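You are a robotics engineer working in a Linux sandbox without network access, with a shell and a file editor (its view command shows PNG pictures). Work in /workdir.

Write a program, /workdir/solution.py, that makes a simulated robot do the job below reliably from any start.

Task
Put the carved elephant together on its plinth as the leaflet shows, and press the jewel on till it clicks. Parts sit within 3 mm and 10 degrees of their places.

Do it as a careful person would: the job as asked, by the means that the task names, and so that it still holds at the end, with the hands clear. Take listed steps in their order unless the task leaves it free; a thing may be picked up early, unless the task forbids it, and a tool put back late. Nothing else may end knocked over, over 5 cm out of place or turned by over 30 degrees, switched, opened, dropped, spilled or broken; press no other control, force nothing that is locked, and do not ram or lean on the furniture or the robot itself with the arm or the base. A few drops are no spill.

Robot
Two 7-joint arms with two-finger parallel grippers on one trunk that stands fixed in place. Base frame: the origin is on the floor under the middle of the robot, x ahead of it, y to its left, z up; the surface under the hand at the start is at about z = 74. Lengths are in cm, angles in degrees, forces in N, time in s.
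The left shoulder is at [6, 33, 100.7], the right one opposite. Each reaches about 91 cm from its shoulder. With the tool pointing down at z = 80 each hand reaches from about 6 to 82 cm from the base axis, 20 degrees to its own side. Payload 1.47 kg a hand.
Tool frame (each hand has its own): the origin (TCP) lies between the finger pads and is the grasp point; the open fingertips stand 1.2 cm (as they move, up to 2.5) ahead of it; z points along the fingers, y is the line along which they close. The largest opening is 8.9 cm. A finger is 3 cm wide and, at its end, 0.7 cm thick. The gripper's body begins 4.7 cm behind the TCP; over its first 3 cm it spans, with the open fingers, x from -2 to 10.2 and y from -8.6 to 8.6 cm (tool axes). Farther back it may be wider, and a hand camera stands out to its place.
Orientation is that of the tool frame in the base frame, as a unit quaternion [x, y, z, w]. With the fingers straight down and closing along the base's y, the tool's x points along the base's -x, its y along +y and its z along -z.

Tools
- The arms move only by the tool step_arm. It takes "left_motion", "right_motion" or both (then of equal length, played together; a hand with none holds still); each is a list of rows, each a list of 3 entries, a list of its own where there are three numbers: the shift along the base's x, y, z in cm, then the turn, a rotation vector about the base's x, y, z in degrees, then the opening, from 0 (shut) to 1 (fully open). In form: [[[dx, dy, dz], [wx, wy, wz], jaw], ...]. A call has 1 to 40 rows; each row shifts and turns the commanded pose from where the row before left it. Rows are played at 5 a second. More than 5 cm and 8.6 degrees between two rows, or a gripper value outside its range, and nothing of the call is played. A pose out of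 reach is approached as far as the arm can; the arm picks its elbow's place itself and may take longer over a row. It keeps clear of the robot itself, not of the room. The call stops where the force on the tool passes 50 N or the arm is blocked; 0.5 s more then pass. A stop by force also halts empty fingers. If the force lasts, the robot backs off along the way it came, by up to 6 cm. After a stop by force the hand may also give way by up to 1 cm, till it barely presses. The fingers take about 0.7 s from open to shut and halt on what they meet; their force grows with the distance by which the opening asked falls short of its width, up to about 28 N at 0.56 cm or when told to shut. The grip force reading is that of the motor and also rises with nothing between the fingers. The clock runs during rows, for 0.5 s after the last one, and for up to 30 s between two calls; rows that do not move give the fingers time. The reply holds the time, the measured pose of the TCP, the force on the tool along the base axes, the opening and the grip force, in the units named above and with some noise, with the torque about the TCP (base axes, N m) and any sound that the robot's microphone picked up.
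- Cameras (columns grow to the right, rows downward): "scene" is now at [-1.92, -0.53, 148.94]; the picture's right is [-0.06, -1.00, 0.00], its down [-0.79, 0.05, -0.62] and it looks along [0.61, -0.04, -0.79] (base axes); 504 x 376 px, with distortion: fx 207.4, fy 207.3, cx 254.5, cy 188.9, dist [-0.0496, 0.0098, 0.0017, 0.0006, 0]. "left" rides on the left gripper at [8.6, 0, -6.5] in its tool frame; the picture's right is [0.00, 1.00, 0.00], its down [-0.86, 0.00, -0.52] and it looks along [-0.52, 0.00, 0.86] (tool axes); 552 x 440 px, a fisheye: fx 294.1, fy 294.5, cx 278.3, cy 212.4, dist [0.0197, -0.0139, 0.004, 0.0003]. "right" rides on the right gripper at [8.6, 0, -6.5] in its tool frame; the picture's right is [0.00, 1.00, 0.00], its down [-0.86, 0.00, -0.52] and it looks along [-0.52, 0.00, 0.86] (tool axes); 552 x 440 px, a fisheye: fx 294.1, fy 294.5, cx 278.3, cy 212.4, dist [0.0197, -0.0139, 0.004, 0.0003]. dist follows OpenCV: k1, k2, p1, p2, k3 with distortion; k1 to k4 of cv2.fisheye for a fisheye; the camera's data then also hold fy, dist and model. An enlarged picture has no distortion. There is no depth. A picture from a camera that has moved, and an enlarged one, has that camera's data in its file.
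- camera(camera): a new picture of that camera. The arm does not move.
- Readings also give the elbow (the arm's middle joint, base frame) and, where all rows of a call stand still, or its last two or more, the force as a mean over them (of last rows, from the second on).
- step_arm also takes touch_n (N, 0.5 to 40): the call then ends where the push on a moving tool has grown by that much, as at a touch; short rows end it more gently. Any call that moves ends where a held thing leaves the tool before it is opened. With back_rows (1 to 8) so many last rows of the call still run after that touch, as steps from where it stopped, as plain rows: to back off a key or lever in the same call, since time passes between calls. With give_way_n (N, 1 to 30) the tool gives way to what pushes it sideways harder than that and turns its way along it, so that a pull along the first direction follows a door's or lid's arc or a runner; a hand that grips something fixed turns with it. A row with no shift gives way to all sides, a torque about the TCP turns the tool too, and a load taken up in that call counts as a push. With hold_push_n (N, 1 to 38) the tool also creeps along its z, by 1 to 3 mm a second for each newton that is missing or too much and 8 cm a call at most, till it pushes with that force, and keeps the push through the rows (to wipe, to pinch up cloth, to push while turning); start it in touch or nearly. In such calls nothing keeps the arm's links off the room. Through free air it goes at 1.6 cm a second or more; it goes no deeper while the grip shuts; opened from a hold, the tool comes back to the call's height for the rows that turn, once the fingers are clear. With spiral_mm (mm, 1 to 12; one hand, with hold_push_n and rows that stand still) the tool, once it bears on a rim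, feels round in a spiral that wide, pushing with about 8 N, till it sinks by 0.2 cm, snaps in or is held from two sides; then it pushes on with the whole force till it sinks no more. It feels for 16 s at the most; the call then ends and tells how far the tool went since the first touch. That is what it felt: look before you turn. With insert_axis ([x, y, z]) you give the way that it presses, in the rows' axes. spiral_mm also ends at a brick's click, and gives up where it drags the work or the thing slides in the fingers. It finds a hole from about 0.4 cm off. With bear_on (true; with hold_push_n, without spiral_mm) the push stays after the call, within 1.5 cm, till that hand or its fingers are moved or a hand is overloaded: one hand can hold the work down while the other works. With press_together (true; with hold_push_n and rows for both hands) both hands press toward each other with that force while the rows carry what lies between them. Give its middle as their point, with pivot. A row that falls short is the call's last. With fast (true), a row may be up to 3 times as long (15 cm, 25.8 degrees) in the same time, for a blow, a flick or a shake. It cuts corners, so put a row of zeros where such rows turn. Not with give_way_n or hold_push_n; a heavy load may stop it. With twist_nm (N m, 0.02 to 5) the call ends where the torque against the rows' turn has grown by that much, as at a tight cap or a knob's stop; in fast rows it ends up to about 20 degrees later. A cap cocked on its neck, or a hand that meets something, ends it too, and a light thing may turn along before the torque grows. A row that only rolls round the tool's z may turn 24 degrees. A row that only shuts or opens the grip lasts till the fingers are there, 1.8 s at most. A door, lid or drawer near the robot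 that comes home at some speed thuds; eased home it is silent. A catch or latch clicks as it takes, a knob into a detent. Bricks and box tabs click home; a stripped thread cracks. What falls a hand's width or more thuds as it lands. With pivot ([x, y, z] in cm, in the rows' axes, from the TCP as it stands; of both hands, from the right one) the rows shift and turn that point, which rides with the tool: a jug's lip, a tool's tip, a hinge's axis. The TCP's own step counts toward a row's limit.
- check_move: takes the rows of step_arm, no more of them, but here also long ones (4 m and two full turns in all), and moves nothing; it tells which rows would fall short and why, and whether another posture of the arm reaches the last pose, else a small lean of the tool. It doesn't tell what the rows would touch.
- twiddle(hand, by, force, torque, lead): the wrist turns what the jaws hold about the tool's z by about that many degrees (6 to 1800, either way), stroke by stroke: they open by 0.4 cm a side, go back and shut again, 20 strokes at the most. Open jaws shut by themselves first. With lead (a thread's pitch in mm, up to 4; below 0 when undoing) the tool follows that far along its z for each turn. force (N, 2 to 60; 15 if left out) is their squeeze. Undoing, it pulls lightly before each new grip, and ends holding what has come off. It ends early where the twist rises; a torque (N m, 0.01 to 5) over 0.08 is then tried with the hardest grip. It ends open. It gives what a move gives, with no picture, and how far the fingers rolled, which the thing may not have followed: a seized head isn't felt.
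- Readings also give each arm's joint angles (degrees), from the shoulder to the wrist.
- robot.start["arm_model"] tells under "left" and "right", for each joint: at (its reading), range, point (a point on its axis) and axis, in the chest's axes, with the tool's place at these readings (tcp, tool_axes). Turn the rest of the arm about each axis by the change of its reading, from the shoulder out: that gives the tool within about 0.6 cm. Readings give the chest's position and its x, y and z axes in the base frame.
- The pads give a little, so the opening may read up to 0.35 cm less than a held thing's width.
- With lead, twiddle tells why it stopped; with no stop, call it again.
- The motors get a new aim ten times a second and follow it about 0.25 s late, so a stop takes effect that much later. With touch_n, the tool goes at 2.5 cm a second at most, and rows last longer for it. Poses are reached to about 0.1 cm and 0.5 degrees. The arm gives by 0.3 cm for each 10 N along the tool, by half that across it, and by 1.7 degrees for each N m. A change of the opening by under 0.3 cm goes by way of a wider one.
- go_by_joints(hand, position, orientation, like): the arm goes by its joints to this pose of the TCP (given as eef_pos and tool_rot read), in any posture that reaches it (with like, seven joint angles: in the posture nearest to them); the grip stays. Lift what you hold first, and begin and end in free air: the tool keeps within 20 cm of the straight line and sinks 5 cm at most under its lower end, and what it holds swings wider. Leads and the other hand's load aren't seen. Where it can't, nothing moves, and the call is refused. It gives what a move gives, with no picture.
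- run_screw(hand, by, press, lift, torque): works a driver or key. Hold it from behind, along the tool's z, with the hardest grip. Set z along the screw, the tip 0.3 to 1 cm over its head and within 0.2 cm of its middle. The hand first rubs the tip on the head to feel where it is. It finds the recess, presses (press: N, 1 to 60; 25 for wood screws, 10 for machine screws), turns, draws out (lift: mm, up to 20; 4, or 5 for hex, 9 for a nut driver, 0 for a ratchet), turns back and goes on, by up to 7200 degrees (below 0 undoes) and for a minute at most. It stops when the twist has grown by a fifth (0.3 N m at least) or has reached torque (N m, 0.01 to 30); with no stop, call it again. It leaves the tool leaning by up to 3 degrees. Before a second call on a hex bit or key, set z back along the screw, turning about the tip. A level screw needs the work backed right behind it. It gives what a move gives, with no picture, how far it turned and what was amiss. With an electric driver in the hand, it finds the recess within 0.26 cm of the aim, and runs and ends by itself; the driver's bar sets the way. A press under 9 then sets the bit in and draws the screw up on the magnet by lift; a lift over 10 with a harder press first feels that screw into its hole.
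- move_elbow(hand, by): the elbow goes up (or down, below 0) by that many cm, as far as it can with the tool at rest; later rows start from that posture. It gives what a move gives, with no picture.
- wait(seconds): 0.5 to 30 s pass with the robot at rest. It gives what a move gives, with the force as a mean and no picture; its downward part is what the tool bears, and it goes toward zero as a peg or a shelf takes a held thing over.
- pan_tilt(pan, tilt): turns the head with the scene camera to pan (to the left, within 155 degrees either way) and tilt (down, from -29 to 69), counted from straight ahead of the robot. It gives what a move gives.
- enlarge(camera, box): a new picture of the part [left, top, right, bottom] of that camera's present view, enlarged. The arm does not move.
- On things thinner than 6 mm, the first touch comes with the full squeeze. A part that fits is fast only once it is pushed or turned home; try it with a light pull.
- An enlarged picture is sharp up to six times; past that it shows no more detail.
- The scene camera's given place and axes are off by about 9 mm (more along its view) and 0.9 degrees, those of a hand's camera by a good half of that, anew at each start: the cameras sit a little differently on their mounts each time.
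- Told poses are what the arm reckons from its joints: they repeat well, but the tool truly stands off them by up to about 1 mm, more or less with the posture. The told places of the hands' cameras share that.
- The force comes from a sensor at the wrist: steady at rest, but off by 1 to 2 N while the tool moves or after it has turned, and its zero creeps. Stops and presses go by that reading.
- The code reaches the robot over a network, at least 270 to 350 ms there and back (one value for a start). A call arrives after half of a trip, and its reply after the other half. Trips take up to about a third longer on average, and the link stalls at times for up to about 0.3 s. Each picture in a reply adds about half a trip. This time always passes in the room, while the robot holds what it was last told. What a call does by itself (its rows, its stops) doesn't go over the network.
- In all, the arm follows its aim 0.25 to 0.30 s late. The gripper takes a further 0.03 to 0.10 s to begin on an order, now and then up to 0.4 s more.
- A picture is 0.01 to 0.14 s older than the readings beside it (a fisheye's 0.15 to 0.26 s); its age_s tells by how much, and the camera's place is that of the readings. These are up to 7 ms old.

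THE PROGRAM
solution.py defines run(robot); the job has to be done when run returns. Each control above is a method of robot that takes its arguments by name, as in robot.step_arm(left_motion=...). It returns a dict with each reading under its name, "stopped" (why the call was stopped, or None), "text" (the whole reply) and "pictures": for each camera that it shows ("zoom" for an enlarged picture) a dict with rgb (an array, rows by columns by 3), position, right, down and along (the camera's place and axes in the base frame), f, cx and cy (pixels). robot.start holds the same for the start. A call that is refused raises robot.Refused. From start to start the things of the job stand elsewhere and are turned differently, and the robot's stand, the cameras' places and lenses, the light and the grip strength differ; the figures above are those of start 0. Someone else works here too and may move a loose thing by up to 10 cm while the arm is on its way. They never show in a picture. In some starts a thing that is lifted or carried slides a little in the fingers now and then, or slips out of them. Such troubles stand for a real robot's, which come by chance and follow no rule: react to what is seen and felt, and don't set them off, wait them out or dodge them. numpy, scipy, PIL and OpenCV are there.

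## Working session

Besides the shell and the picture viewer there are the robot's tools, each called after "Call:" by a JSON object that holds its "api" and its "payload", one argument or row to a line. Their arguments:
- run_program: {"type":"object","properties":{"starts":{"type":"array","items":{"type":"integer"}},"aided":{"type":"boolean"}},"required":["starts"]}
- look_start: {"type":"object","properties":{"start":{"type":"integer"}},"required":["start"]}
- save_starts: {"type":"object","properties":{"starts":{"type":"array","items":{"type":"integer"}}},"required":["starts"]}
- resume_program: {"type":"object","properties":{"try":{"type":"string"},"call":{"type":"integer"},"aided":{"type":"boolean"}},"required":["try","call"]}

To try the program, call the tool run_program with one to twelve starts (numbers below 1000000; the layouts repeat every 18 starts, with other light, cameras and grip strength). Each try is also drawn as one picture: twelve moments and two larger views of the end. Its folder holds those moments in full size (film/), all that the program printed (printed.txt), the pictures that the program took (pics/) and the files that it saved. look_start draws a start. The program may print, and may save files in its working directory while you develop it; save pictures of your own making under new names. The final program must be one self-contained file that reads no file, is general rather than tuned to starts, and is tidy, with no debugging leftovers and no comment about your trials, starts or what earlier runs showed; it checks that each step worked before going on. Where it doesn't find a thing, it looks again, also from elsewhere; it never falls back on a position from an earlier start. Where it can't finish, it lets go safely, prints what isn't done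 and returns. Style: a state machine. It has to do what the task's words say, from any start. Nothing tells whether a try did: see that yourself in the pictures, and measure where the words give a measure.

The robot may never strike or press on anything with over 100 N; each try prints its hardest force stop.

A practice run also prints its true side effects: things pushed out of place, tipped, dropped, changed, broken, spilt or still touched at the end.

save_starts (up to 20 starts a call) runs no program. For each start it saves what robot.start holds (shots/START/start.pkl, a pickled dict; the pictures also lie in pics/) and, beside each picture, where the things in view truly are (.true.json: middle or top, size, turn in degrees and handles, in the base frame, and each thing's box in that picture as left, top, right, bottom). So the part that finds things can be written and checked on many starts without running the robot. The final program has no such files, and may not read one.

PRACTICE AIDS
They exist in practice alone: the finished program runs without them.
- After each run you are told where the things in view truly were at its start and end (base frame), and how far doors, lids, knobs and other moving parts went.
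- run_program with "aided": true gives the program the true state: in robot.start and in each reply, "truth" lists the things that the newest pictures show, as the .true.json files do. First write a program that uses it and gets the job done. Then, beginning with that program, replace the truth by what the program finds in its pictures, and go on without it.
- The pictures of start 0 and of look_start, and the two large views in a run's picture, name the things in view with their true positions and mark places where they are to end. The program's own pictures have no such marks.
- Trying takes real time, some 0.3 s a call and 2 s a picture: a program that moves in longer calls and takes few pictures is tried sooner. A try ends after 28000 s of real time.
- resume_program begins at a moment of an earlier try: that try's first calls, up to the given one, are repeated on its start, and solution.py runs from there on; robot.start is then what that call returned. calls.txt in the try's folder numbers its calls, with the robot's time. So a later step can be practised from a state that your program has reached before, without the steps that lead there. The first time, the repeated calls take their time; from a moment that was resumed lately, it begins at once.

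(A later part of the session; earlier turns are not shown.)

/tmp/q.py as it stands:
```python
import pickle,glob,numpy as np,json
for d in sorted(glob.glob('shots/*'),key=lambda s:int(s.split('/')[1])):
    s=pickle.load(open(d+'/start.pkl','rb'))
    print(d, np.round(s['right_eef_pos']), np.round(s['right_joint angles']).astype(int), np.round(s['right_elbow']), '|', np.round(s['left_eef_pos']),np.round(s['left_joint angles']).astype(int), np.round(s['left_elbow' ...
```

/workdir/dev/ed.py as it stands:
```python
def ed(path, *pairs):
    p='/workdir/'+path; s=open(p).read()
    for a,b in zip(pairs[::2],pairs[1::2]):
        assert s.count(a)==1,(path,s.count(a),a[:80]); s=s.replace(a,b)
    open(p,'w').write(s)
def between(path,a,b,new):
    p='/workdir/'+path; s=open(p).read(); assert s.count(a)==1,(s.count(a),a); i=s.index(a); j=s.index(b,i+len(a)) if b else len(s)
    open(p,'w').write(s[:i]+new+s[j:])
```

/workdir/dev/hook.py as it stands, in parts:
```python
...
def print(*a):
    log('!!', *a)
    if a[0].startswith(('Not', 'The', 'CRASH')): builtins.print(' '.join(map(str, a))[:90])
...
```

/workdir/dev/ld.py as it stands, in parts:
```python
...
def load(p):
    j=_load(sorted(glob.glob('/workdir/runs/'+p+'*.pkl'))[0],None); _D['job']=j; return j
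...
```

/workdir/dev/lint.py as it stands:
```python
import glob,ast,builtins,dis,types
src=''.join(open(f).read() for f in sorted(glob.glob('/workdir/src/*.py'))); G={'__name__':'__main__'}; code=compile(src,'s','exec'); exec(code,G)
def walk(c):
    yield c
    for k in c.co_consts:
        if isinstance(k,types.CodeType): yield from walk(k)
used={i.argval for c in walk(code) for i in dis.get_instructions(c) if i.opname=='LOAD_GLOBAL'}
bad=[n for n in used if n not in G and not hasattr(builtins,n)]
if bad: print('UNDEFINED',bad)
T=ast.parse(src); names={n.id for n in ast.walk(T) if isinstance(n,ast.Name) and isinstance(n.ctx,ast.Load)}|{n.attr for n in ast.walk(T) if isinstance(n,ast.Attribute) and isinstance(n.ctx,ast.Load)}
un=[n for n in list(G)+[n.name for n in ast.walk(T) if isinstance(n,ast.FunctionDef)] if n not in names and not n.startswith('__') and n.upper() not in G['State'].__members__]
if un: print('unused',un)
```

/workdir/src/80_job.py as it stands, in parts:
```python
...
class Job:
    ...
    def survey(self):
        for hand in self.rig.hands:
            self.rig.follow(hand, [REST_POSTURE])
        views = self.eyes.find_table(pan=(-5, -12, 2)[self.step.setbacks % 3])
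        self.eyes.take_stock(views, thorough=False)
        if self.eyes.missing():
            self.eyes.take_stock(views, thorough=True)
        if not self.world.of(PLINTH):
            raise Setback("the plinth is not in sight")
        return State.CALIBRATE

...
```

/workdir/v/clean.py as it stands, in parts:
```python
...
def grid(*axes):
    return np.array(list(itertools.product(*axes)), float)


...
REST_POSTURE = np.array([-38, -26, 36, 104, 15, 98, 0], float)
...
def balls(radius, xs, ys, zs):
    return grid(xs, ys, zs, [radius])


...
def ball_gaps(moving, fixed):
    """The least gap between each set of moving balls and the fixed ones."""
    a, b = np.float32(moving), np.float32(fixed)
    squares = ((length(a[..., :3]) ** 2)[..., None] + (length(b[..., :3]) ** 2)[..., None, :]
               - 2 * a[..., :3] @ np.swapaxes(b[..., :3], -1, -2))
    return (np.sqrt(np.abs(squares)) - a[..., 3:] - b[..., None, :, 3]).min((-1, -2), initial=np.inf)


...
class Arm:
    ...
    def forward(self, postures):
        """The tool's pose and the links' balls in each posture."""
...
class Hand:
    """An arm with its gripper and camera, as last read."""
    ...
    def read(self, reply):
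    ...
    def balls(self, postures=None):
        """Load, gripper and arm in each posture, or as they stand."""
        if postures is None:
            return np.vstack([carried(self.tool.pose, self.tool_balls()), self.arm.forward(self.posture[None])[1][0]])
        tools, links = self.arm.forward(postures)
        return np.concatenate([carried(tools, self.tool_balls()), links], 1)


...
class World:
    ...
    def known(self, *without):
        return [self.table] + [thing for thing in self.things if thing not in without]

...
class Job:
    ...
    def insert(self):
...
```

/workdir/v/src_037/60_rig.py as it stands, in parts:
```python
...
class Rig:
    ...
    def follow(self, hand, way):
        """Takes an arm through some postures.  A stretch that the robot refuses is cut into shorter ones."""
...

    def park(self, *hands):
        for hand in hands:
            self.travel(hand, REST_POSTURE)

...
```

```bash
cd /workdir; python3 /tmp/q.py | tail -1; cat shots/245/pics/000_scene.true.json | head -c 600; echo; sed -n 1,215p src/50_world.py
```

```text
shots/245 [ 56. -35. 104.] [ 104  -35  -84   99  -35   86 -157] [ 15. -48. 125.] | [45. 10. 99.] [  27   -4    3  118    0   66 -150] [  9.  31. 130.]
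{"time_s": 0.0, "things": [{"name": "oval plinth", "centre": [61.2, -16.7, 74.9], "size": [18.0, 10.0, 1.8], "yaw": -173.0, "tilt": 0, "foot_top_z": [74.0, 75.8], "box": [273, 154, 302, 189]}, {"name": "elephant leg", "centre": [55.4, 25.2, 77.2], "size": [2.5, 2.5, 6.5], "yaw": 171.0, "tilt": 0, "foot_top_z": [74.0, 80.5], "box": [176, 173, 186, 186]}, {"name": "elephant leg", "centre": [64.2, 27.4, 77.2], "size": [2.5, 2.5, 6.5], "yaw": -164.0, "tilt": 0, "foot_top_z": [74.0, 80.5], "box": [175, 156, 183, 168]}, {"name": "elephant leg", "centre": [48.4, -6.3, 77.2], "size": [2.5, 2.5, 6.5], 
# ---------------------------------------------------------------- planning

WALL_GAP = 1.1
TRUNK_RADIUS = 19.0
LEAFLET_ROOM = Shape(("paper", np.vstack([box((-1.0, 18), (-22, 22), [0]), box((12.5, 15), (-22, 22), [28])])))
NARROW, FAR = 0.8, 3.0
THIN = 0.9


class Setback(Exception):
    """A step did not work."""


@dataclass
class World:
    """What is known of the table, the things on it and the robot.  Walls stand behind it and to its right."""
    hands: list
    table: Thing
    things: list

    @property
    def front(self):
        return self.table.pose[0, 3] - TABLE_HALF[0]

    def known(self, *without):
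        return [self.table] + [thing for thing in self.things if thing not in without]

    def scene(self, *without):
        return self.known(*without) + [finger for hand in self.hands for finger in hand.fingers]

    def of(self, kind):
        return [thing for thing in self.things if thing.kind is kind]

    def clearance(self, moving, without=(), reach=FAR, feeling=False):
        """The least gap between each set of balls and the room; beyond the reach it is not worked out.

        Fingertips that feel their way may touch the table.
        """
        flat = moving.reshape(-1, 4)
        points, radii = flat[:, :3], flat[:, 3]
        x, y, z = apply(inverse(self.table.pose), points).T
        above = np.where(feeling & (radii < 0.4), 0.5 + 4 * (z - radii), z - radii)
        gaps = np.minimum(above, np.minimum(TABLE_HALF[0] - x, TABLE_HALF[1] + y) + WALL_GAP - radii)
        low, high = points.min(0, initial=np.inf), points.max(0, initial=-np.inf)
        for thing in self.known(*without)[1:]:
            shape, pose = LEAFLET_ROOM if thing.kind is LEAFLET else thing.shape, thing.pose
            centre = apply(pose, shape.centre)
            if box_distance(centre, low, high) < shape.radius + reach + 6:
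                near = np.flatnonzero(length(points - centre) - radii < shape.radius + reach)
                distance = shape.distance(apply(inverse(pose), points[near]), radii[near] + reach)
                gaps[near] = np.minimum(gaps[near], distance - radii[near])
        return np.minimum(gaps.reshape(moving.shape[:-1]).min(-1), reach)

    def arm_clearance(self, hand, postures, others, links_only=False):
        """The least gap, in each posture, between an arm with its load and itself, the room or the other balls."""
        tips, palm, links = np.split(hand.balls(postures), [-hand.bulk, -len(hand.arm.links)], axis=1)
        gripper = palm if links_only else np.concatenate([tips[:, ::6], palm], 1)
        outer = np.concatenate([gripper, links[:, hand.arm.links >= 5]], 1)
        exposed = [links[:, hand.arm.links > 2]] + ([] if links_only else [tips, palm])
        return np.minimum.reduce([self.clearance(np.concatenate(exposed, 1), [hand.load, hand.other.load]),
                                  (length(outer[..., :2]) - outer[..., 3]).min(1) - TRUNK_RADIUS,
                                  ball_gaps(gripper, links[:, hand.arm.links < 5]),
                                  ball_gaps(np.concatenate([gripper, links], 1), others) - 1.5])

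    def postures(self, hand, tools, others, haste=0.0):
        """For each tool pose the best posture in which the links are clear, and its cost."""
        options, costs = hand.arm.solve(tools)
        costs = costs + haste * np.abs(options - hand.posture).max(-1)
        postures, result = np.zeros((len(tools), 7)), np.full(len(tools), np.inf)
        order = np.argsort(costs, 1)
        for rank in (0, 1, 2, 3, 4, 6, 8, 11, 15):
            rows = np.flatnonzero(np.isinf(result) & np.isfinite(costs[np.arange(len(tools)), order[:, rank]]))
            tried = postures[rows] = options[rows, order[rows, rank]]
            gaps = self.arm_clearance(hand, tried, others, links_only=True)
            result[rows] = np.where(gaps > 1.2, costs[rows, order[rows, rank]] + 0.3 * (FAR - gaps), np.inf)
        return postures, result

    def way(self, hand, goal, margin=2.5):
        """Postures that lead to the goal through free air, or None.  Near its ends the margin may be less.

        A hand that is at work is given more room, so that the way back stays open when it has moved a little.
        A load is kept low and, unless the way has to be narrow, well inside the table's edge.
        """
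        ends = np.array([hand.posture, goal])
        others = hand.other.balls() + (0, 0, 0, margin - NARROW if hand.other.load else 0)
        end_tools, end_gaps = hand.arm.forward(ends)[0], self.arm_clearance(hand, ends, others)
        brink = min(self.front + 14, end_tools[:, 0, 3].min() - 3) if hand.load and margin > NARROW else -np.inf

        def roomy(postures):
            places = hand.arm.forward(postures)[0][:, :3, 3]
            needed = np.minimum(end_gaps, 1.5) - 0.2 + 0.06 * margin * length(places[:, None] - end_tools[:, :3, 3])
            clear = self.arm_clearance(hand, postures, others) >= np.minimum(needed.min(1), margin)
            return clear & (places[:, 0] > brink)

        def passable(first, last):
            if any(length(refused - [first, last]).max() < 10 for refused in hand.arm.refused):
                return False
            postures = np.linspace(first, last, 3 + int(length((last - first) * hand.arm.LEVERS) / 1.5))
            places = hand.arm.forward(postures)[0][:, :3, 3]
            straight = np.linspace(places[0], places[-1], len(places))
            return (length(places - straight).max() < 17 and places[:, 2].min() > straight[:, 2].min() - 3
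                    and roomy(postures[2::5]).all() and roomy(postures[1:-1]).all())

        if end_gaps[1] < 0.2:
            return None
        if passable(*ends):
            return [goal]
        inward = unit((hand.arm.shoulder * (1, 0.5, 1) - end_tools[:, :3, 3]) * (1, 1, 0))
        raised = [hand.arm.follow(shifted(end_tools, up * Z + back * inward), ends)[0]
                  for up, back in ((6, 0), (3, 12), (10, 4), (18, 10))]
        random = np.random.default_rng(len(hand.arm.refused))
        blends = random.dirichlet((0.5, 0.5, 0.5), 100) @ np.vstack([ends, REST_POSTURE])
        blends += random.normal(0, 14, blends.shape)
        stops = np.clip(np.vstack([*raised, *hand.trail[-8:], blends]), *(hand.arm.limits + [[8], [-8]]))
        stops = np.vstack([ends, stops[roomy(stops) & (stops[:, 3] > 35)]])
        weights = length((stops[:, None] - stops) * hand.arm.LEVERS) + 15
        if hand.load:
            weights += 3 * np.maximum(0, hand.arm.forward(stops)[0][:, 2, 3] - end_tools[:, 2, 3].max())
        checked = set()
        while len(checked) < 150:
            distances, previous = dijkstra(weights, indices=0, return_predecessors=True)
            if np.isinf(distances[1]):
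                break
            route = [1]
            while route[0]:
                route.insert(0, previous[route[0]])
            for a, b in set(zip(route, route[1:])) - checked:
                checked.add((a, b))
                weights[a, b] = 0.7 * weights[a, b] if passable(stops[a], stops[b]) else np.inf
            if np.isfinite(weights[route[:-1], route[1:]]).all():
                return list(stops[route[1:]])
        return None


@dataclass
class Grasps:
    """Ways to hold a part: the tool's pose in the part's frame, the width, a cost and the number of the grip.

    A grasp that is only planned will come out a little differently, so the arm needs some reach to spare.
    """
    tools: np.ndarray
    widths: np.ndarray
    costs: np.ndarray
    grips: np.ndarray
    spare: float = 0.8

    def by_side(self):
        """Which grasps belong together, being of one grip and coming from one side."""
        keys = np.column_stack([self.grips, self.tools[:, :3, 2].round(2)])
        return [(keys == key).all(1) for key in np.unique(keys, axis=0)]


def opening_for(width):
    return np.minimum(width + 0.9, FULL_OPENING)


@cache
def grasps_of(kind):
    rows = []
    for number, (middle, closing, width, cost, ticklish) in enumerate(kind.grips):
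        base = shift(*middle) @ swing(Y, closing)
        turned = np.concatenate([base @ turns(Y, np.arange(0, 360, 15)) @ turn(Z, flip) for flip in (0, 180)])
        for deep, aside in itertools.product((0.2, 0.3, 0.41, 0.6, 0.9, 1.5, 2.4), (0, -0.6, 0.6, -1, 1, -1.2, 1.2)):
            unsafe = ticklish * (0.6 / min(deep, 1.5 - abs(aside)) - 0.4) + 0.3 * abs(aside)
            rows += [(tool, width, cost + unsafe, number) for tool in turned @ shift(aside, 0, deep - fingertip(width))]
    tools, widths, costs, grips = map(np.array, zip(*rows))
    fingers = carried(tools, gripper_balls(opening_for(widths))).reshape(-1, 4)
    gaps = (kind.shape.distance(fingers[:, :3], fingers[:, 3] + 0.6) - fingers[:, 3]).reshape(len(tools), -1).min(1)
    costs = costs + 10 * np.maximum(0, 0.4 - gaps)
    return Grasps(*(values[gaps > 0.3] for values in (tools, widths, costs, grips)))


def present_grasp(hand):
    return Grasps(inverse(hand.load.local)[None], np.array([hand.width]), np.zeros(1), np.zeros(1, int), 0)


@dataclass
class Stance:
    """How a hand holds a part where it is taken or left."""
    hand: Hand
    part_pose: np.ndarray
    grasp: np.ndarray
    width: float
    posture: np.ndarray
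    cost: float = 0.0
    grip: int = 0

    @property
    def opening(self):
        return opening_for(self.width)

    @property
    def tool(self):
        return self.part_pose @ self.grasp


class Stances:
    """The stances of one hand for each grasp and each of some poses of a part, examined only when needed.

    The empty hand comes and goes along its fingers.  The part comes and goes along its outlet, and upward beyond.
    """
    BACK_OFF, LIFT, GRAZE = 7.0, 5.0, -0.05

    def __init__(self, world, hand, part, grasps, poses, outlet):
        self.world, self.hand, self.part = world, hand, part
        self.grasps, self.poses, self.outlet = grasps, poses, outlet
        self.costs = np.array([self.estimate(pose @ grasps.tools) for pose in poses]).T
        self.examined = np.isinf(self.costs)
        self.postures = {}

    def estimate(self, tools):
        rise = tools[:, 2, :3]
        bottom = (tools[:, 2, 3] + rise[:, 2] * fingertip(self.grasps.widths) - 1.5 * np.abs(rise[:, 0])
                  - (opening_for(self.grasps.widths) / 2 + 0.5) * np.abs(rise[:, 1]))
        stretch = self.hand.arm.stretch(tools)
```

View /workdir/shots/245/pics/000_scene.png

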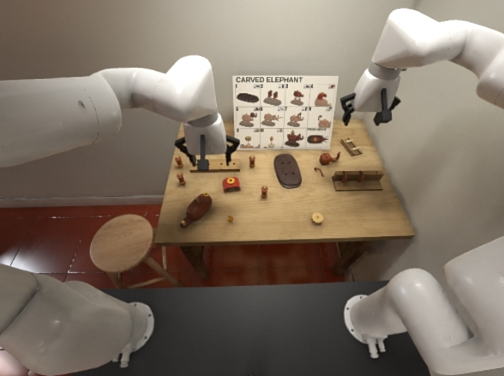

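```bash
cd /workdir; export OMP_NUM_THREADS=1 OPENBLAS_NUM_THREADS=1; cat dev/ld.py | head -30; cat src/*.py > /tmp/clean.py; cat > /tmp/q.py <<'E'
import pickle,glob,numpy as np,json,sys
sys.path.insert(0,'/tmp')
from clean import *
for d in sorted(glob.glob('shots/*'),key=lambda s:int(s.split('/')[1])):
    s=pickle.load(open(d+'/start.pkl','rb'))
    h=Hand(s,'right')
    P=np.linspace(h.posture,REST_POSTURE,21)
    b=h.balls(P)
    y=(b[...,1]-b[...,3]).min(1)
    x=(b[...,0]+b[...,3]).max(1)
    z=(b[...,2]-b[...,3])[:,:-len(h.arm.links)].min(1)
    tools=h.arm.forward(P)[0]
    print(d, np.round(h.posture).astype(int), np.round(y[::2],1), 'min',round(y.min(),1), 'x',round(x.max()), 'z', round(z.min()))
for q in ([104,-35,-84,99,-35,86,-157],[87,-34,-70,99,-29,88,-138],[82,-34,-66,100,-28,88,-133],[79,-34,-62,100,-26,88,-128],[73,-32,-59,101,-23,87,-127]):
    b=h.balls(np.array([q],float))[0]
    k=np.argmin(b[:,1]-b[:,3]); print(q,b[k].round(1), (b[k,1]-b[k,3]).round(1), k-len(b))
E
python3 /tmp/q.py; grep -n "TABLE_HALF" src/*.py | head -3; grep -h "cal table" runs/03[5789]_*/log.txt | awk '{print $5,$6,$7,$8}' | head -40
```

```text
exec(open('/workdir/dev/dv.py').read())
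os.chdir('/workdir/v'); exec(open('/workdir/dev/hook.py').read()); RESUME=STOP=None; print=builtins.print; _LOG=sys.stdout
def load(p):
    j=_load(sorted(glob.glob('/workdir/runs/'+p+'*.pkl'))[0],None); _D['job']=j; return j
_save=lambda j:None
def _dump(job,path):
    job.study=None; job.stances={}
    with open(path,'wb') as f:
        p = _P(f); N = _named(); p.ids = {id(v): k for k, v in N.items()}; p.ids.update({id(v.shape): k + '.shape' for k, v in N.items() if isinstance(v, Kind)}); p.dump(job)
def show(s): return '%s c%.1f w%.1f tilt%.0f tip%s dir%s x%s q%s'%(s.hand.name[0],s.cost,s.width,angle_between(s.tool[:3, 2], -Z),apply(s.grasp, [0, 0, fingertip(s.width)]),s.grasp[:3,2],s.grasp[:3,0],s.grip)
def pic(run,call):
    d=glob.glob('/workdir/runs/'+run)[0]
    calls=[int(l.split()[0]) for l in open(d+'/calls.txt') if 'enlarge' in l]
    fs=sorted(glob.glob(d+'/pics/*_zoom.png'),key=lambda f:int(os.path.basename(f).split('_')[0]))
    f=fs[calls.index(call)-len(calls)]; p=json.load(open(f[:-3]+'json')); p['rgb']=cv2.imread(f)[...,::-1].copy(); return p
def views_of(j,run,calls):
    out=[]
    for c in calls:
        p=pic(run,c); cam=j.eyes.head
        if p['rgb'].shape[:2]!=(376,504) and p['position'][2]<140:
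            last=[l.split() for l in open('/workdir/runs/'+run+'/log.txt') if l.split()[2:3] in (['go_b'],['step']) and int(l.split()[0])<c][-1]
            cam=j.rig.hands['lr'.index(last[3])].camera
        out.append(j.eyes.view(cam,p,p['rgb']))
        if cam is not j.eyes.head: out[-1].spheres=NO_BALLS
    return out
def why(j,T,row=0,cols=None):
    h=T.hand;W=T.world
    for c in cols or range(len(T.poses)):
        tool=T.poses[c]@T.grasps.tools[row]; w=T.grasps.widths[row]
        q,cc=W.postures(h,tool[None],h.other.balls(REST_POSTURE[None])[0]); out=[]
shots/0 [  48  -17  -34  122  -10   72 -162] [-51.9 -51.5 -50.8 -49.9 -48.7 -47.4 -45.9 -44.2 -42.4 -40.6 -39. ] min -51.9 x 53 z 101
shots/1 [  30  -18  -15  130   -5   68 -163] [-50.  -49.4 -48.7 -47.8 -46.8 -45.6 -44.4 -43.  -41.6 -40.2 -39. ] min -50.0 x 53 z 98
shots/2 [  76  -27  -66  119  -26   74 -160] [-58.4 -57.8 -56.7 -55.1 -53.2 -51.  -48.5 -45.9 -43.4 -40.9 -39. ] min -58.4 x 55 z 99
shots/3 [-81 -24  75 117  24  72 164] [-39.2 -39.  -39.  -39.  -39.  -39.  -39.  -39.  -39.  -39.  -39. ] min -39.2 x 57 z 98
shots/4 [  44  -18  -19  116   -6   81 -153] [-50.4 -50.  -49.4 -48.6 -47.6 -46.4 -45.  -43.6 -42.  -40.4 -39. ] min -50.4 x 53 z 107
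shots/5 [  63  -37  -42  128  -24   82 -149] [-60.3 -58.8 -56.9 -54.6 -52.1 -49.6 -47.  -44.5 -42.3 -40.3 -39. ] min -60.3 x 53 z 103
shots/6 [  69  -22  -49  123  -17   73 -153] [-55.  -54.6 -53.8 -52.7 -51.2 -49.4 -47.4 -45.3 -43.  -40.8 -39. ] min -55.0 x 53 z 100
shots/7 [  73  -29  -57  125  -25   73 -153] [-58.3 -57.6 -56.3 -54.7 -52.7 -50.4 -48.  -45.5 -43.  -40.8 -39. ] min -58.3 x 53 z 99
shots/8 [  48   -9  -38  118   -6   69 -168] [-49.3 -49.5 -49.5 -49.1 -48.4 -47.4 -46.1 -44.6 -42.8 -40.8 -39. ] min -49.5 x 56 z 99
shots/9 [-67 -23  46 122  16  75 152] [-51.5 -49.3 -47.  -47.3 -46.8 -45.6 -43.4 -40.5 -39.  -39.  -39. ] min -51.5 x 54 z 101
shots/10 [  37  -19  -14  124   -5   75 -155] [-50.3 -49.8 -49.  -48.1 -47.1 -45.9 -44.5 -43.1 -41.7 -40.2 -39. ] min -50.3 x 53 z 102
shots/11 [  58  -39  -32  124  -20   90 -148] [-59.8 -58.1 -56.  -53.6 -51.2 -48.6 -46.2 -43.9 -41.8 -40.1 -39. ] min -59.8 x 53 z 108
shots/12 [  20  -28   -5  127   -2   81 -164] [-50.3 -49.2 -47.9 -46.7 -45.5 -44.2 -43.  -41.8 -40.7 -39.7 -39. ] min -50.3 x 53 z 105
shots/13 [-64 -36  51 120  27  85 158] [-39.6 -39.  -39.  -39.  -39.3 -39.2 -39.  -39.  -39.  -39.  -39. ] min -39.6 x 53 z 104
shots/14 [-57 -20  50 124  16  70 166] [-42.5 -41.2 -39.9 -41.1 -41.5 -41.2 -40.  -39.  -39.  -39.  -39. ] min -42.5 x 55 z 99
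shots/15 [-59 -14  44 115  10  76 162] [-48.7 -46.8 -44.9 -45.4 -45.3 -44.4 -42.6 -39.9 -39.  -39.  -39. ] min -48.7 x 55 z 103
shots/16 [  20  -25   -4  123   -2   82 -163] [-49.7 -48.7 -47.6 -46.5 -45.4 -44.2 -43.1 -41.9 -40.8 -39.8 -39. ] min -49.7 x 53 z 106
shots/17 [-66 -39  55 128  31  78 155] [-39.8 -39.  -39.  -39.  -39.  -39.  -39.  -39.  -39.  -39.  -39. ] min -39.8 x 53 z 99
shots/245 [ 104  -35  -84   99  -35   86 -157] [-60.1 -60.7 -60.4 -59.2 -57.1 -54.4 -51.2 -47.7 -44.4 -41.3 -39. ] min -60.7 x 62 z 103
[104, -35, -84, 99, -35, 86, -157] [ 17.1 -53.  121.    7. ] -60.0 -11
[87, -34, -70, 99, -29, 88, -138] [ 12.2 -53.7 122.3   7. ] -60.7 -11
[82, -34, -66, 100, -28, 88, -133] [ 10.8 -53.8 122.6   7. ] -60.8 -11
[79, -34, -62, 100, -26, 88, -128] [ 10.  -53.6 122.9   7. ] -60.6 -11
[73, -32, -59, 101, -23, 87, -127] [  8.4 -52.9 123.8   7. ] -59.9 -11
src/20_models.py:19:TABLE_HALF = np.array([31.8, 45.35, 0])
src/20_models.py:147:    return Shape(("table", post((-3.5, *TABLE_HALF[:2]), (0, *TABLE_HALF[:2]))))
src/35_search.py:32:        spots = apply(table.pose, grid(*[np.linspace(-1, 1, 40)] * 2, [0]) * TABLE_HALF)
[ 41.12 -48.77 73.96
[ 41.04 -58.78 73.95
[ 26.04 -53.85 73.95
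[ 26.08 -58.81 73.97
[ 26. -48.91 74.02
[ 26.02 -58.93 73.96
[ 35.96 -48.89 73.98
[ 30.97 -58.8 74.02
[ 35.97 -48.76 73.99
[ 25.98 -58.87 74.05
[ 41.04 -48.88 73.95
[ 41.06 -58.84 74.01
[ 25.99 -58.93 73.98
[ 25.93 -58.86 73.99
[ 36.02 -48.94 73.96
[ 35.97 -48.89 73.95
[ 36.04 -48.86 73.98
[ 25.99 -48.85 73.96
[ 36.08 -53.83 73.98
[ 35.93 -48.79 74.
[ 26.07 -53.87 74.03
[ 26.05 -49.04 73.99
[ 31.01 -48.84 73.99
[ 40.92 -53.81 73.95
[ 35.95 -48.88 74.06
[ 26.05 -58.91 73.93
[ 40.97 -48.96 74.01
[ 25.95 -53.92 74.06
[ 36. -48.88 73.99
[ 31.02 -58.76 74.05
[ 26. -48.81 74.07
[ 36.04 -48.93 73.96
```

```bash
cd /workdir; grep -n "def find_table" -A48 src/70_eyes.py
```

```text
171:    def find_table(self, pan):
172-        """Turns the head and seeks the table and the leaflet.  The head's camera is tied to the table from then on."""
173-        self.rig.act("pan_tilt", pan=pan, tilt=50)
174-        picture = self.rig.ask("camera", camera="scene")["pictures"]["scene"]
175-        matrix = np.array([[picture["f"], 0, picture["cx"]], [0, picture["fy"], picture["cy"]], [0, 0, 1]])
176-        self.head = Camera("scene", picture, Thing(local=told_pose(picture)), wobble=(0.15, 0.1))
177-        whole = [self.view(self.head, picture, cv2.undistort(picture["rgb"], matrix, np.array(picture["dist"])))]
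178-        ahead = LEAFLET.places(np.array([75, -5, TABLE_HEIGHT]), (25, 25, 0))
179-        leaflets = search(whole, LEAFLET, turns(Z, np.arange(-20, 21, 5)), ahead, [], enough=0.4)
180-        if not leaflets:
181-            raise Setback("the leaflet is not in sight")
182-        under = TABLE.places(leaflets[0].pose[:3, 3] - 7 * X, (9, 21, 0))
183-        tables = search(whole, TABLE, turns(Z, [-3, 0, 3]), under, [], enough=0.3)
184-        if not tables:
185-            raise Setback("the table is not in sight")
186-        table, leaflet = tables[0], leaflets[0]
187-        tiles = self.tiles(table)
188-        for views, reach in ((whole, 3), (tiles, 1)):
189-            match(views, [table], [Slack(table, (2, 2, 1.5, 1, 1, 2))], leaflets, reach)
190-        self.head.carrier.put(self.head.carrier.pose, table)
191-        table.local = shift(*table.pose[:2, 3], TABLE_HEIGHT) @ turn(Z, heading(table.pose))
192-        leaflet.put(leaflet.pose, table)
193-        for views, reach in ((whole, 4), (whole + tiles, 1)):
194-            match(views, leaflets, [resting_slack(leaflet, 3)], tables, reach)
195-        self.world.table, self.world.things = table, leaflets
196-        return tiles
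197-
198-    def tiles(self, table):
199-        views = [self.look(self.head, spot, 16.5) for spot in apply(table.pose, grid((14, -17), (31, 0, -31), [0]))]
200-        return [view for view in views if view]
201-
202-    def missing(self):
203-        return Counter(self.STOCK) - Counter(thing.kind for thing in self.world.things)
204-
205-    def haunts(self, kind, thorough):
206-        """Pairs of poses and places in which a kind of thing is sought, the likelier first."""
207-        table = self.world.table.pose[:3, 3]
208-        if thorough or kind not in (EAR, TUSK):
209-            places = kind.places(table, TABLE_HALF)
210-            places = places[LEAFLET_ROOM.distance(apply(inverse(self.world.of(LEAFLET)[0].pose), places + Z), 1) > 0]
211-            usual = kind.rests if kind is TAIL else kind.rests[:1]
212-            poses = kind.resting_poses(kind.rests + kind.perches if thorough else usual)
213-            yield poses, places
214-            if thorough and kind.grips:
215-                beside = self.world.clearance(np.insert(places + 3 * Z, 3, 0, axis=1)[:, None]) < FAR
216-                yield poses, np.vstack([places[beside] + up * Z for up in (0.7, 1.8)])
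217-
218-    def review(self, views):
219-        """Strikes out the things that are gone from their places, and tells whether there were any."""
```

```bash
cd /workdir; export OMP_NUM_THREADS=1 OPENBLAS_NUM_THREADS=1; cat > /tmp/e.py <<'E'
exec(open('/workdir/dev/ed.py').read())
ed('/workdir/src/60_rig.py','''    def park(self, *hands):
''','''    def tuck_in(self):
        """Takes the arms to rest before the room is known.  The right one may stand at the wall, and leaves it first."""
        left, right = self.hands
        stops = right.posture + grid(*[(0, -10, 10)] * 3, *[[0]] * 4)
        ways = np.concatenate([np.linspace(right.posture, stops, 4)[1:], np.linspace(stops, REST_POSTURE, 12)])
        room = np.min([(right.balls(postures) @ (0, 1, 0, -1)).min(1) for postures in ways], 0)
        self.follow(left, [REST_POSTURE])
        self.follow(right, [stops[room.argmax()], REST_POSTURE])

    def park(self, *hands):
''')
ed('/workdir/src/80_job.py','''        for hand in self.rig.hands:
            self.rig.follow(hand, [REST_POSTURE])
''','''        self.rig.tuck_in()
''')
E
python3 /tmp/e.py; cat src/*.py > /tmp/clean.py; cat > /tmp/q.py <<'E'
import pickle,glob,numpy as np,json,sys
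sys.path.insert(0,'/tmp')
from clean import *
def via(right):
    stops = right.posture + grid(*[(0, -10, 10)] * 3, *[[0]] * 4)
    ways = np.concatenate([np.linspace(right.posture, stops, 4)[1:], np.linspace(stops, REST_POSTURE, 12)])
    room = np.min([(right.balls(postures) @ (0, 1, 0, -1)).min(1) for postures in ways], 0)
    return stops[room.argmax()]
for d in sorted(glob.glob('shots/*'),key=lambda s:int(s.split('/')[1])):
    s=pickle.load(open(d+'/start.pkl','rb'))
    h=Hand(s,'right'); v=via(h); l=Hand(s,'left')
    P=np.vstack([np.linspace(h.posture,v,5),np.linspace(v,REST_POSTURE,9)[1:]])
    b=h.balls(P)
    y=(b[...,1]-b[...,3]).min(1)
    x=(b[...,0]+b[...,3]).max(1)
    z=(b[...,2]-b[...,3])[:,:-len(h.arm.links)].min(1)
    print(d, np.round(h.posture[:3]).astype(int),(v-h.posture)[:3].round(), np.round(y,1), 'x',round(x.max()), 'z', round(z.min()), 'gap', ball_gaps(b,l.balls(REST_POSTURE[None])[0]).min().round())
h.posture=REST_POSTURE.copy(); v=via(h); print(v-h.posture, h.arm.forward(v[None])[0][0,:3,3],ball_gaps(h.balls(v[None]),l.balls(REST_POSTURE[None])[0]))
E
python3 /tmp/q.py
```

```text
shots/0 [ 48 -17 -34] [10. 10. 10.] [-51.9 -50.6 -49.1 -47.6 -45.9 -47.  -47.5 -47.5 -46.8 -45.5 -43.6 -41.3
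 -39. ] x 53 z 95 gap 20.0
shots/1 [ 30 -18 -15] [10. 10. 10.] [-50.  -49.  -47.9 -46.7 -45.3 -46.  -46.3 -46.1 -45.4 -44.3 -42.8 -40.9
 -39. ] x 53 z 91 gap 20.0
shots/2 [ 76 -27 -66] [10. 10. 10.] [-58.4 -56.9 -55.3 -53.6 -51.8 -52.5 -52.4 -51.6 -50.  -47.7 -44.9 -41.8
 -39. ] x 55 z 99 gap 27.0
shots/3 [-81 -24  75] [ 0.  0. 10.] [-39.2 -39.  -39.  -39.  -39.  -39.  -39.  -39.  -39.  -39.  -39.  -39.
 -39. ] x 57 z 95 gap 32.0
shots/4 [ 44 -18 -19] [10. 10. 10.] [-50.4 -49.  -47.6 -46.  -44.4 -45.6 -46.2 -46.3 -45.8 -44.7 -43.1 -41.1
 -39. ] x 53 z 100 gap 14.0
shots/5 [ 63 -37 -42] [10. 10. 10.] [-60.3 -59.1 -57.8 -56.3 -54.7 -54.3 -53.1 -51.3 -49.  -46.4 -43.7 -41.1
 -39. ] x 53 z 101 gap 25.0
shots/6 [ 69 -22 -49] [10. 10. 10.] [-55.  -53.4 -51.7 -49.9 -48.  -49.1 -49.6 -49.4 -48.4 -46.7 -44.4 -41.7
 -39. ] x 53 z 96 gap 18.0
shots/7 [ 73 -29 -57] [10. 10. 10.] [-58.3 -56.9 -55.3 -53.6 -51.8 -52.3 -52.1 -51.2 -49.5 -47.2 -44.5 -41.6
 -39. ] x 53 z 97 gap 23.0
shots/8 [ 48  -9 -38] [10. 10. 10.] [-49.3 -47.9 -46.3 -44.7 -42.9 -44.8 -46.1 -46.8 -46.7 -45.7 -44.  -41.6
 -39. ] x 56 z 93 gap 20.0
shots/9 [-67 -23  46] [ 10. -10.  10.] [-51.5 -47.8 -43.9 -40.1 -39.  -39.  -39.  -39.  -39.  -39.  -39.  -39.
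 -39. ] x 53 z 101 gap 32.0
shots/10 [ 37 -19 -14] [10. 10. 10.] [-50.3 -49.2 -47.9 -46.5 -45.  -45.8 -46.2 -46.1 -45.5 -44.3 -42.8 -40.9
 -39. ] x 53 z 95 gap 15.0
shots/11 [ 58 -39 -32] [-10.  10.  10.] [-59.8 -58.6 -57.3 -56.  -54.8 -53.2 -51.3 -49.2 -47.  -44.7 -42.5 -40.5
 -39. ] x 53 z 105 gap 30.0
shots/12 [ 20 -28  -5] [-10.  10.  10.] [-50.3 -49.4 -48.5 -47.7 -47.1 -46.4 -45.6 -44.7 -43.6 -42.5 -41.3 -40.
 -39. ] x 53 z 99 gap 30.0
shots/13 [-64 -36  51] [  0. -10.   0.] [-39.6 -39.1 -39.  -39.  -39.  -39.  -39.  -39.  -39.  -39.  -39.  -39.
 -39. ] x 53 z 104 gap 28.0
shots/14 [-57 -20  50] [10.  0. 10.] [-42.5 -39.  -39.  -39.  -39.  -39.  -39.  -39.  -39.  -39.  -39.  -39.
 -39. ] x 54 z 96 gap 30.0
shots/15 [-59 -14  44] [ 10. -10.  10.] [-48.7 -44.5 -40.3 -39.  -39.  -39.  -39.  -39.  -39.  -39.  -39.  -39.
 -39. ] x 55 z 103 gap 32.0
shots/16 [ 20 -25  -4] [-10.  10.  10.] [-49.7 -48.8 -48.  -47.2 -46.6 -46.1 -45.5 -44.7 -43.7 -42.6 -41.4 -40.1
 -39. ] x 53 z 99 gap 29.0
shots/17 [-66 -39  55] [ 0.  0. 10.] [-39.8 -39.  -39.  -39.  -39.  -39.  -39.  -39.  -39.  -39.  -39.  -39.
 -39. ] x 53 z 95 gap 30.0
shots/245 [104 -35 -84] [10. 10. 10.] [-60.1 -58.4 -56.7 -54.9 -53.  -54.9 -55.6 -54.9 -52.9 -49.8 -46.2 -42.3
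 -39. ] x 62 z 103 gap 27.0
[0. 0. 0. 0. 0. 0. 0.] [ 41.1489053  -25.07740081 115.89514115] [31.997433]Traceback (most recent call last):
  File "/tmp/e.py", line 2, in <module>
    ed('/workdir/src/60_rig.py','''    def park(self, *hands):
    ~~^^^^^^^^^^^^^^^^^^^^^^^^^^^^^^^^^^^^^^^^^^^^^^^^^^^^^^^^
    ''','''    def tuck_in(self):
    ^^^^^^^^^^^^^^^^^^^^^^^^^^^^^
    ...<8 lines>...
        def park(self, *hands):
        ^^^^^^^^^^^^^^^^^^^^^^^
    ''')
    ^^^^
  File "<string>", line 2, in ed
FileNotFoundError: [Errno 2] No such file or directory: '/workdir//workdir/src/60_rig.py'
```

```bash
cd /workdir; export OMP_NUM_THREADS=1 OPENBLAS_NUM_THREADS=1; sed -i "s#'/workdir/src#'src#" /tmp/e.py; python3 /tmp/e.py; awk 'length>120 {print FILENAME":"FNR}' src/*.py; python3 - <<'E'
import json,glob
print(max((t['foot_top_z'][1],t['name']) for f in glob.glob('/workdir/shots/*/pics/000_scene.true.json') for t in json.load(open(f))['things'] if 'foot_top_z' in t and 'leaf' not in t['name']))
E
cat mk.sh; ./mk.sh - survey CALIBRATE; grep -c "x_slip\|DROP" solution.py; tail -30 solution.py
```

```text
src/60_rig.py:108
(81.9, 'elephant body')
#!/bin/bash
# mk.sh [resume pickle|-] [stop step] [stop state]: development build
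cd /workdir; cat src/*.py dev/hook.py > solution.py
R=None; [ -n "$1" ] && [ "$1" != - ] && R="'$1'"; S=None; [ -n "$2" ] && S="('$2','$3')"
echo "RESUME=$R; STOP=$S" >> solution.py; python3 -m py_compile solution.py; rm -rf __pycache__
python3 dev/lint.py
0
        for v in job.study.views: v.__dict__.pop('colours', None)
    with open('s%04d_%s.pkl' % (_D['calls'], job.state.name), 'wb') as f:
        p = _P(f); N = _named(); p.ids = {id(v): k for k, v in N.items()}; p.ids.update({id(v.shape): k + '.shape' for k, v in N.items() if isinstance(v, Kind)}); p.dump(job)
    job.study, job.stances = keep
def _load(path, robot):
    u = _U(open(path, 'rb')); u.robot = robot; job = u.load()
    for h in job.rig.hands: h.__dict__.setdefault('trail', []); h.__dict__.setdefault('tries', 0); h.__dict__.setdefault('mishaps', [])
    for st in job.steps: st.__dict__.setdefault('passes', 0)
    for h in job.rig.hands: h.arm.__dict__.setdefault('refused', [])
    job.eyes.__dict__.setdefault('phantoms', []); job.__dict__.setdefault('troubles', Counter()); job.__dict__.setdefault('accessible', set())
    return job
def _wrap(name):
    f = getattr(Job, name)
    def g(job):
        _D['job'] = job; _save(job); t = time.process_time(); log(name.upper(), job.step.name, '(real %.0f cpu %.0f)' % (time.time() - _D['t0'], t))
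        if STOP and (job.step.name, name.upper()) == STOP: return State.DONE
        r = f(job)
        if name in ('plan', 'route') and job.stance: s = job.stance; log('  stance', s.hand.name, 'cost %.1f tilt %.0f' % (s.cost, angle_between(s.tool[:3, 2], -Z)), 'tip', apply(s.grasp, [0, 0, fingertip(s.width)]), 'dir', s.grasp[:3, 2], 'q', np.round(s.posture if s.posture is not None else 0))
        return r
    setattr(Job, name, g)
for _s in State:
    if _s is not State.DONE: _wrap(_s.name.lower())
def run(robot):
    robot = _Robot(robot)
    try:
        if RESUME: _D['calls'] = int(os.path.basename(RESUME)[1:5]); _load('/workdir/' + RESUME, robot).run()
        else: Job(robot).run()
    except Exception as e: log(traceback.format_exc()); print("CRASH", repr(e))
    log('END real %.0f cpu %.0f' % (time.time() - _D['t0'], time.process_time()))
RESUME=None; STOP=('survey','CALIBRATE')
```

```bash
cd /workdir; export OMP_NUM_THREADS=1 OPENBLAS_NUM_THREADS=1; python3 - <<'E'
exec(open('/workdir/dev/ed.py').read())
ed('src/60_rig.py','''"""Takes the arms to rest before the room is known.  The right one may stand at the wall, and leaves it first."""''','''"""Takes the arms to rest before the room is known.  The right one may be near the wall and leaves it first."""''')
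E
awk 'length>120 {print FILENAME":"FNR}' src/*.py; sed -n 105,120p src/60_rig.py; ./mk.sh - survey CALIBRATE; tail -1 solution.py
```

```text
                raise Setback(reply["stopped"] or f"the {hand.name} arm strayed from its way")

    def tuck_in(self):
        """Takes the arms to rest before the room is known.  The right one may be near the wall and leaves it first."""
        left, right = self.hands
        stops = right.posture + grid(*[(0, -10, 10)] * 3, *[[0]] * 4)
        ways = np.concatenate([np.linspace(right.posture, stops, 4)[1:], np.linspace(stops, REST_POSTURE, 12)])
        room = np.min([(right.balls(postures) @ (0, 1, 0, -1)).min(1) for postures in ways], 0)
        self.follow(left, [REST_POSTURE])
        self.follow(right, [stops[room.argmax()], REST_POSTURE])

    def park(self, *hands):
        for hand in hands:
            self.travel(hand, REST_POSTURE)

    def squeeze(self, hand, width, least):
RESUME=None; STOP=('survey','CALIBRATE')
```

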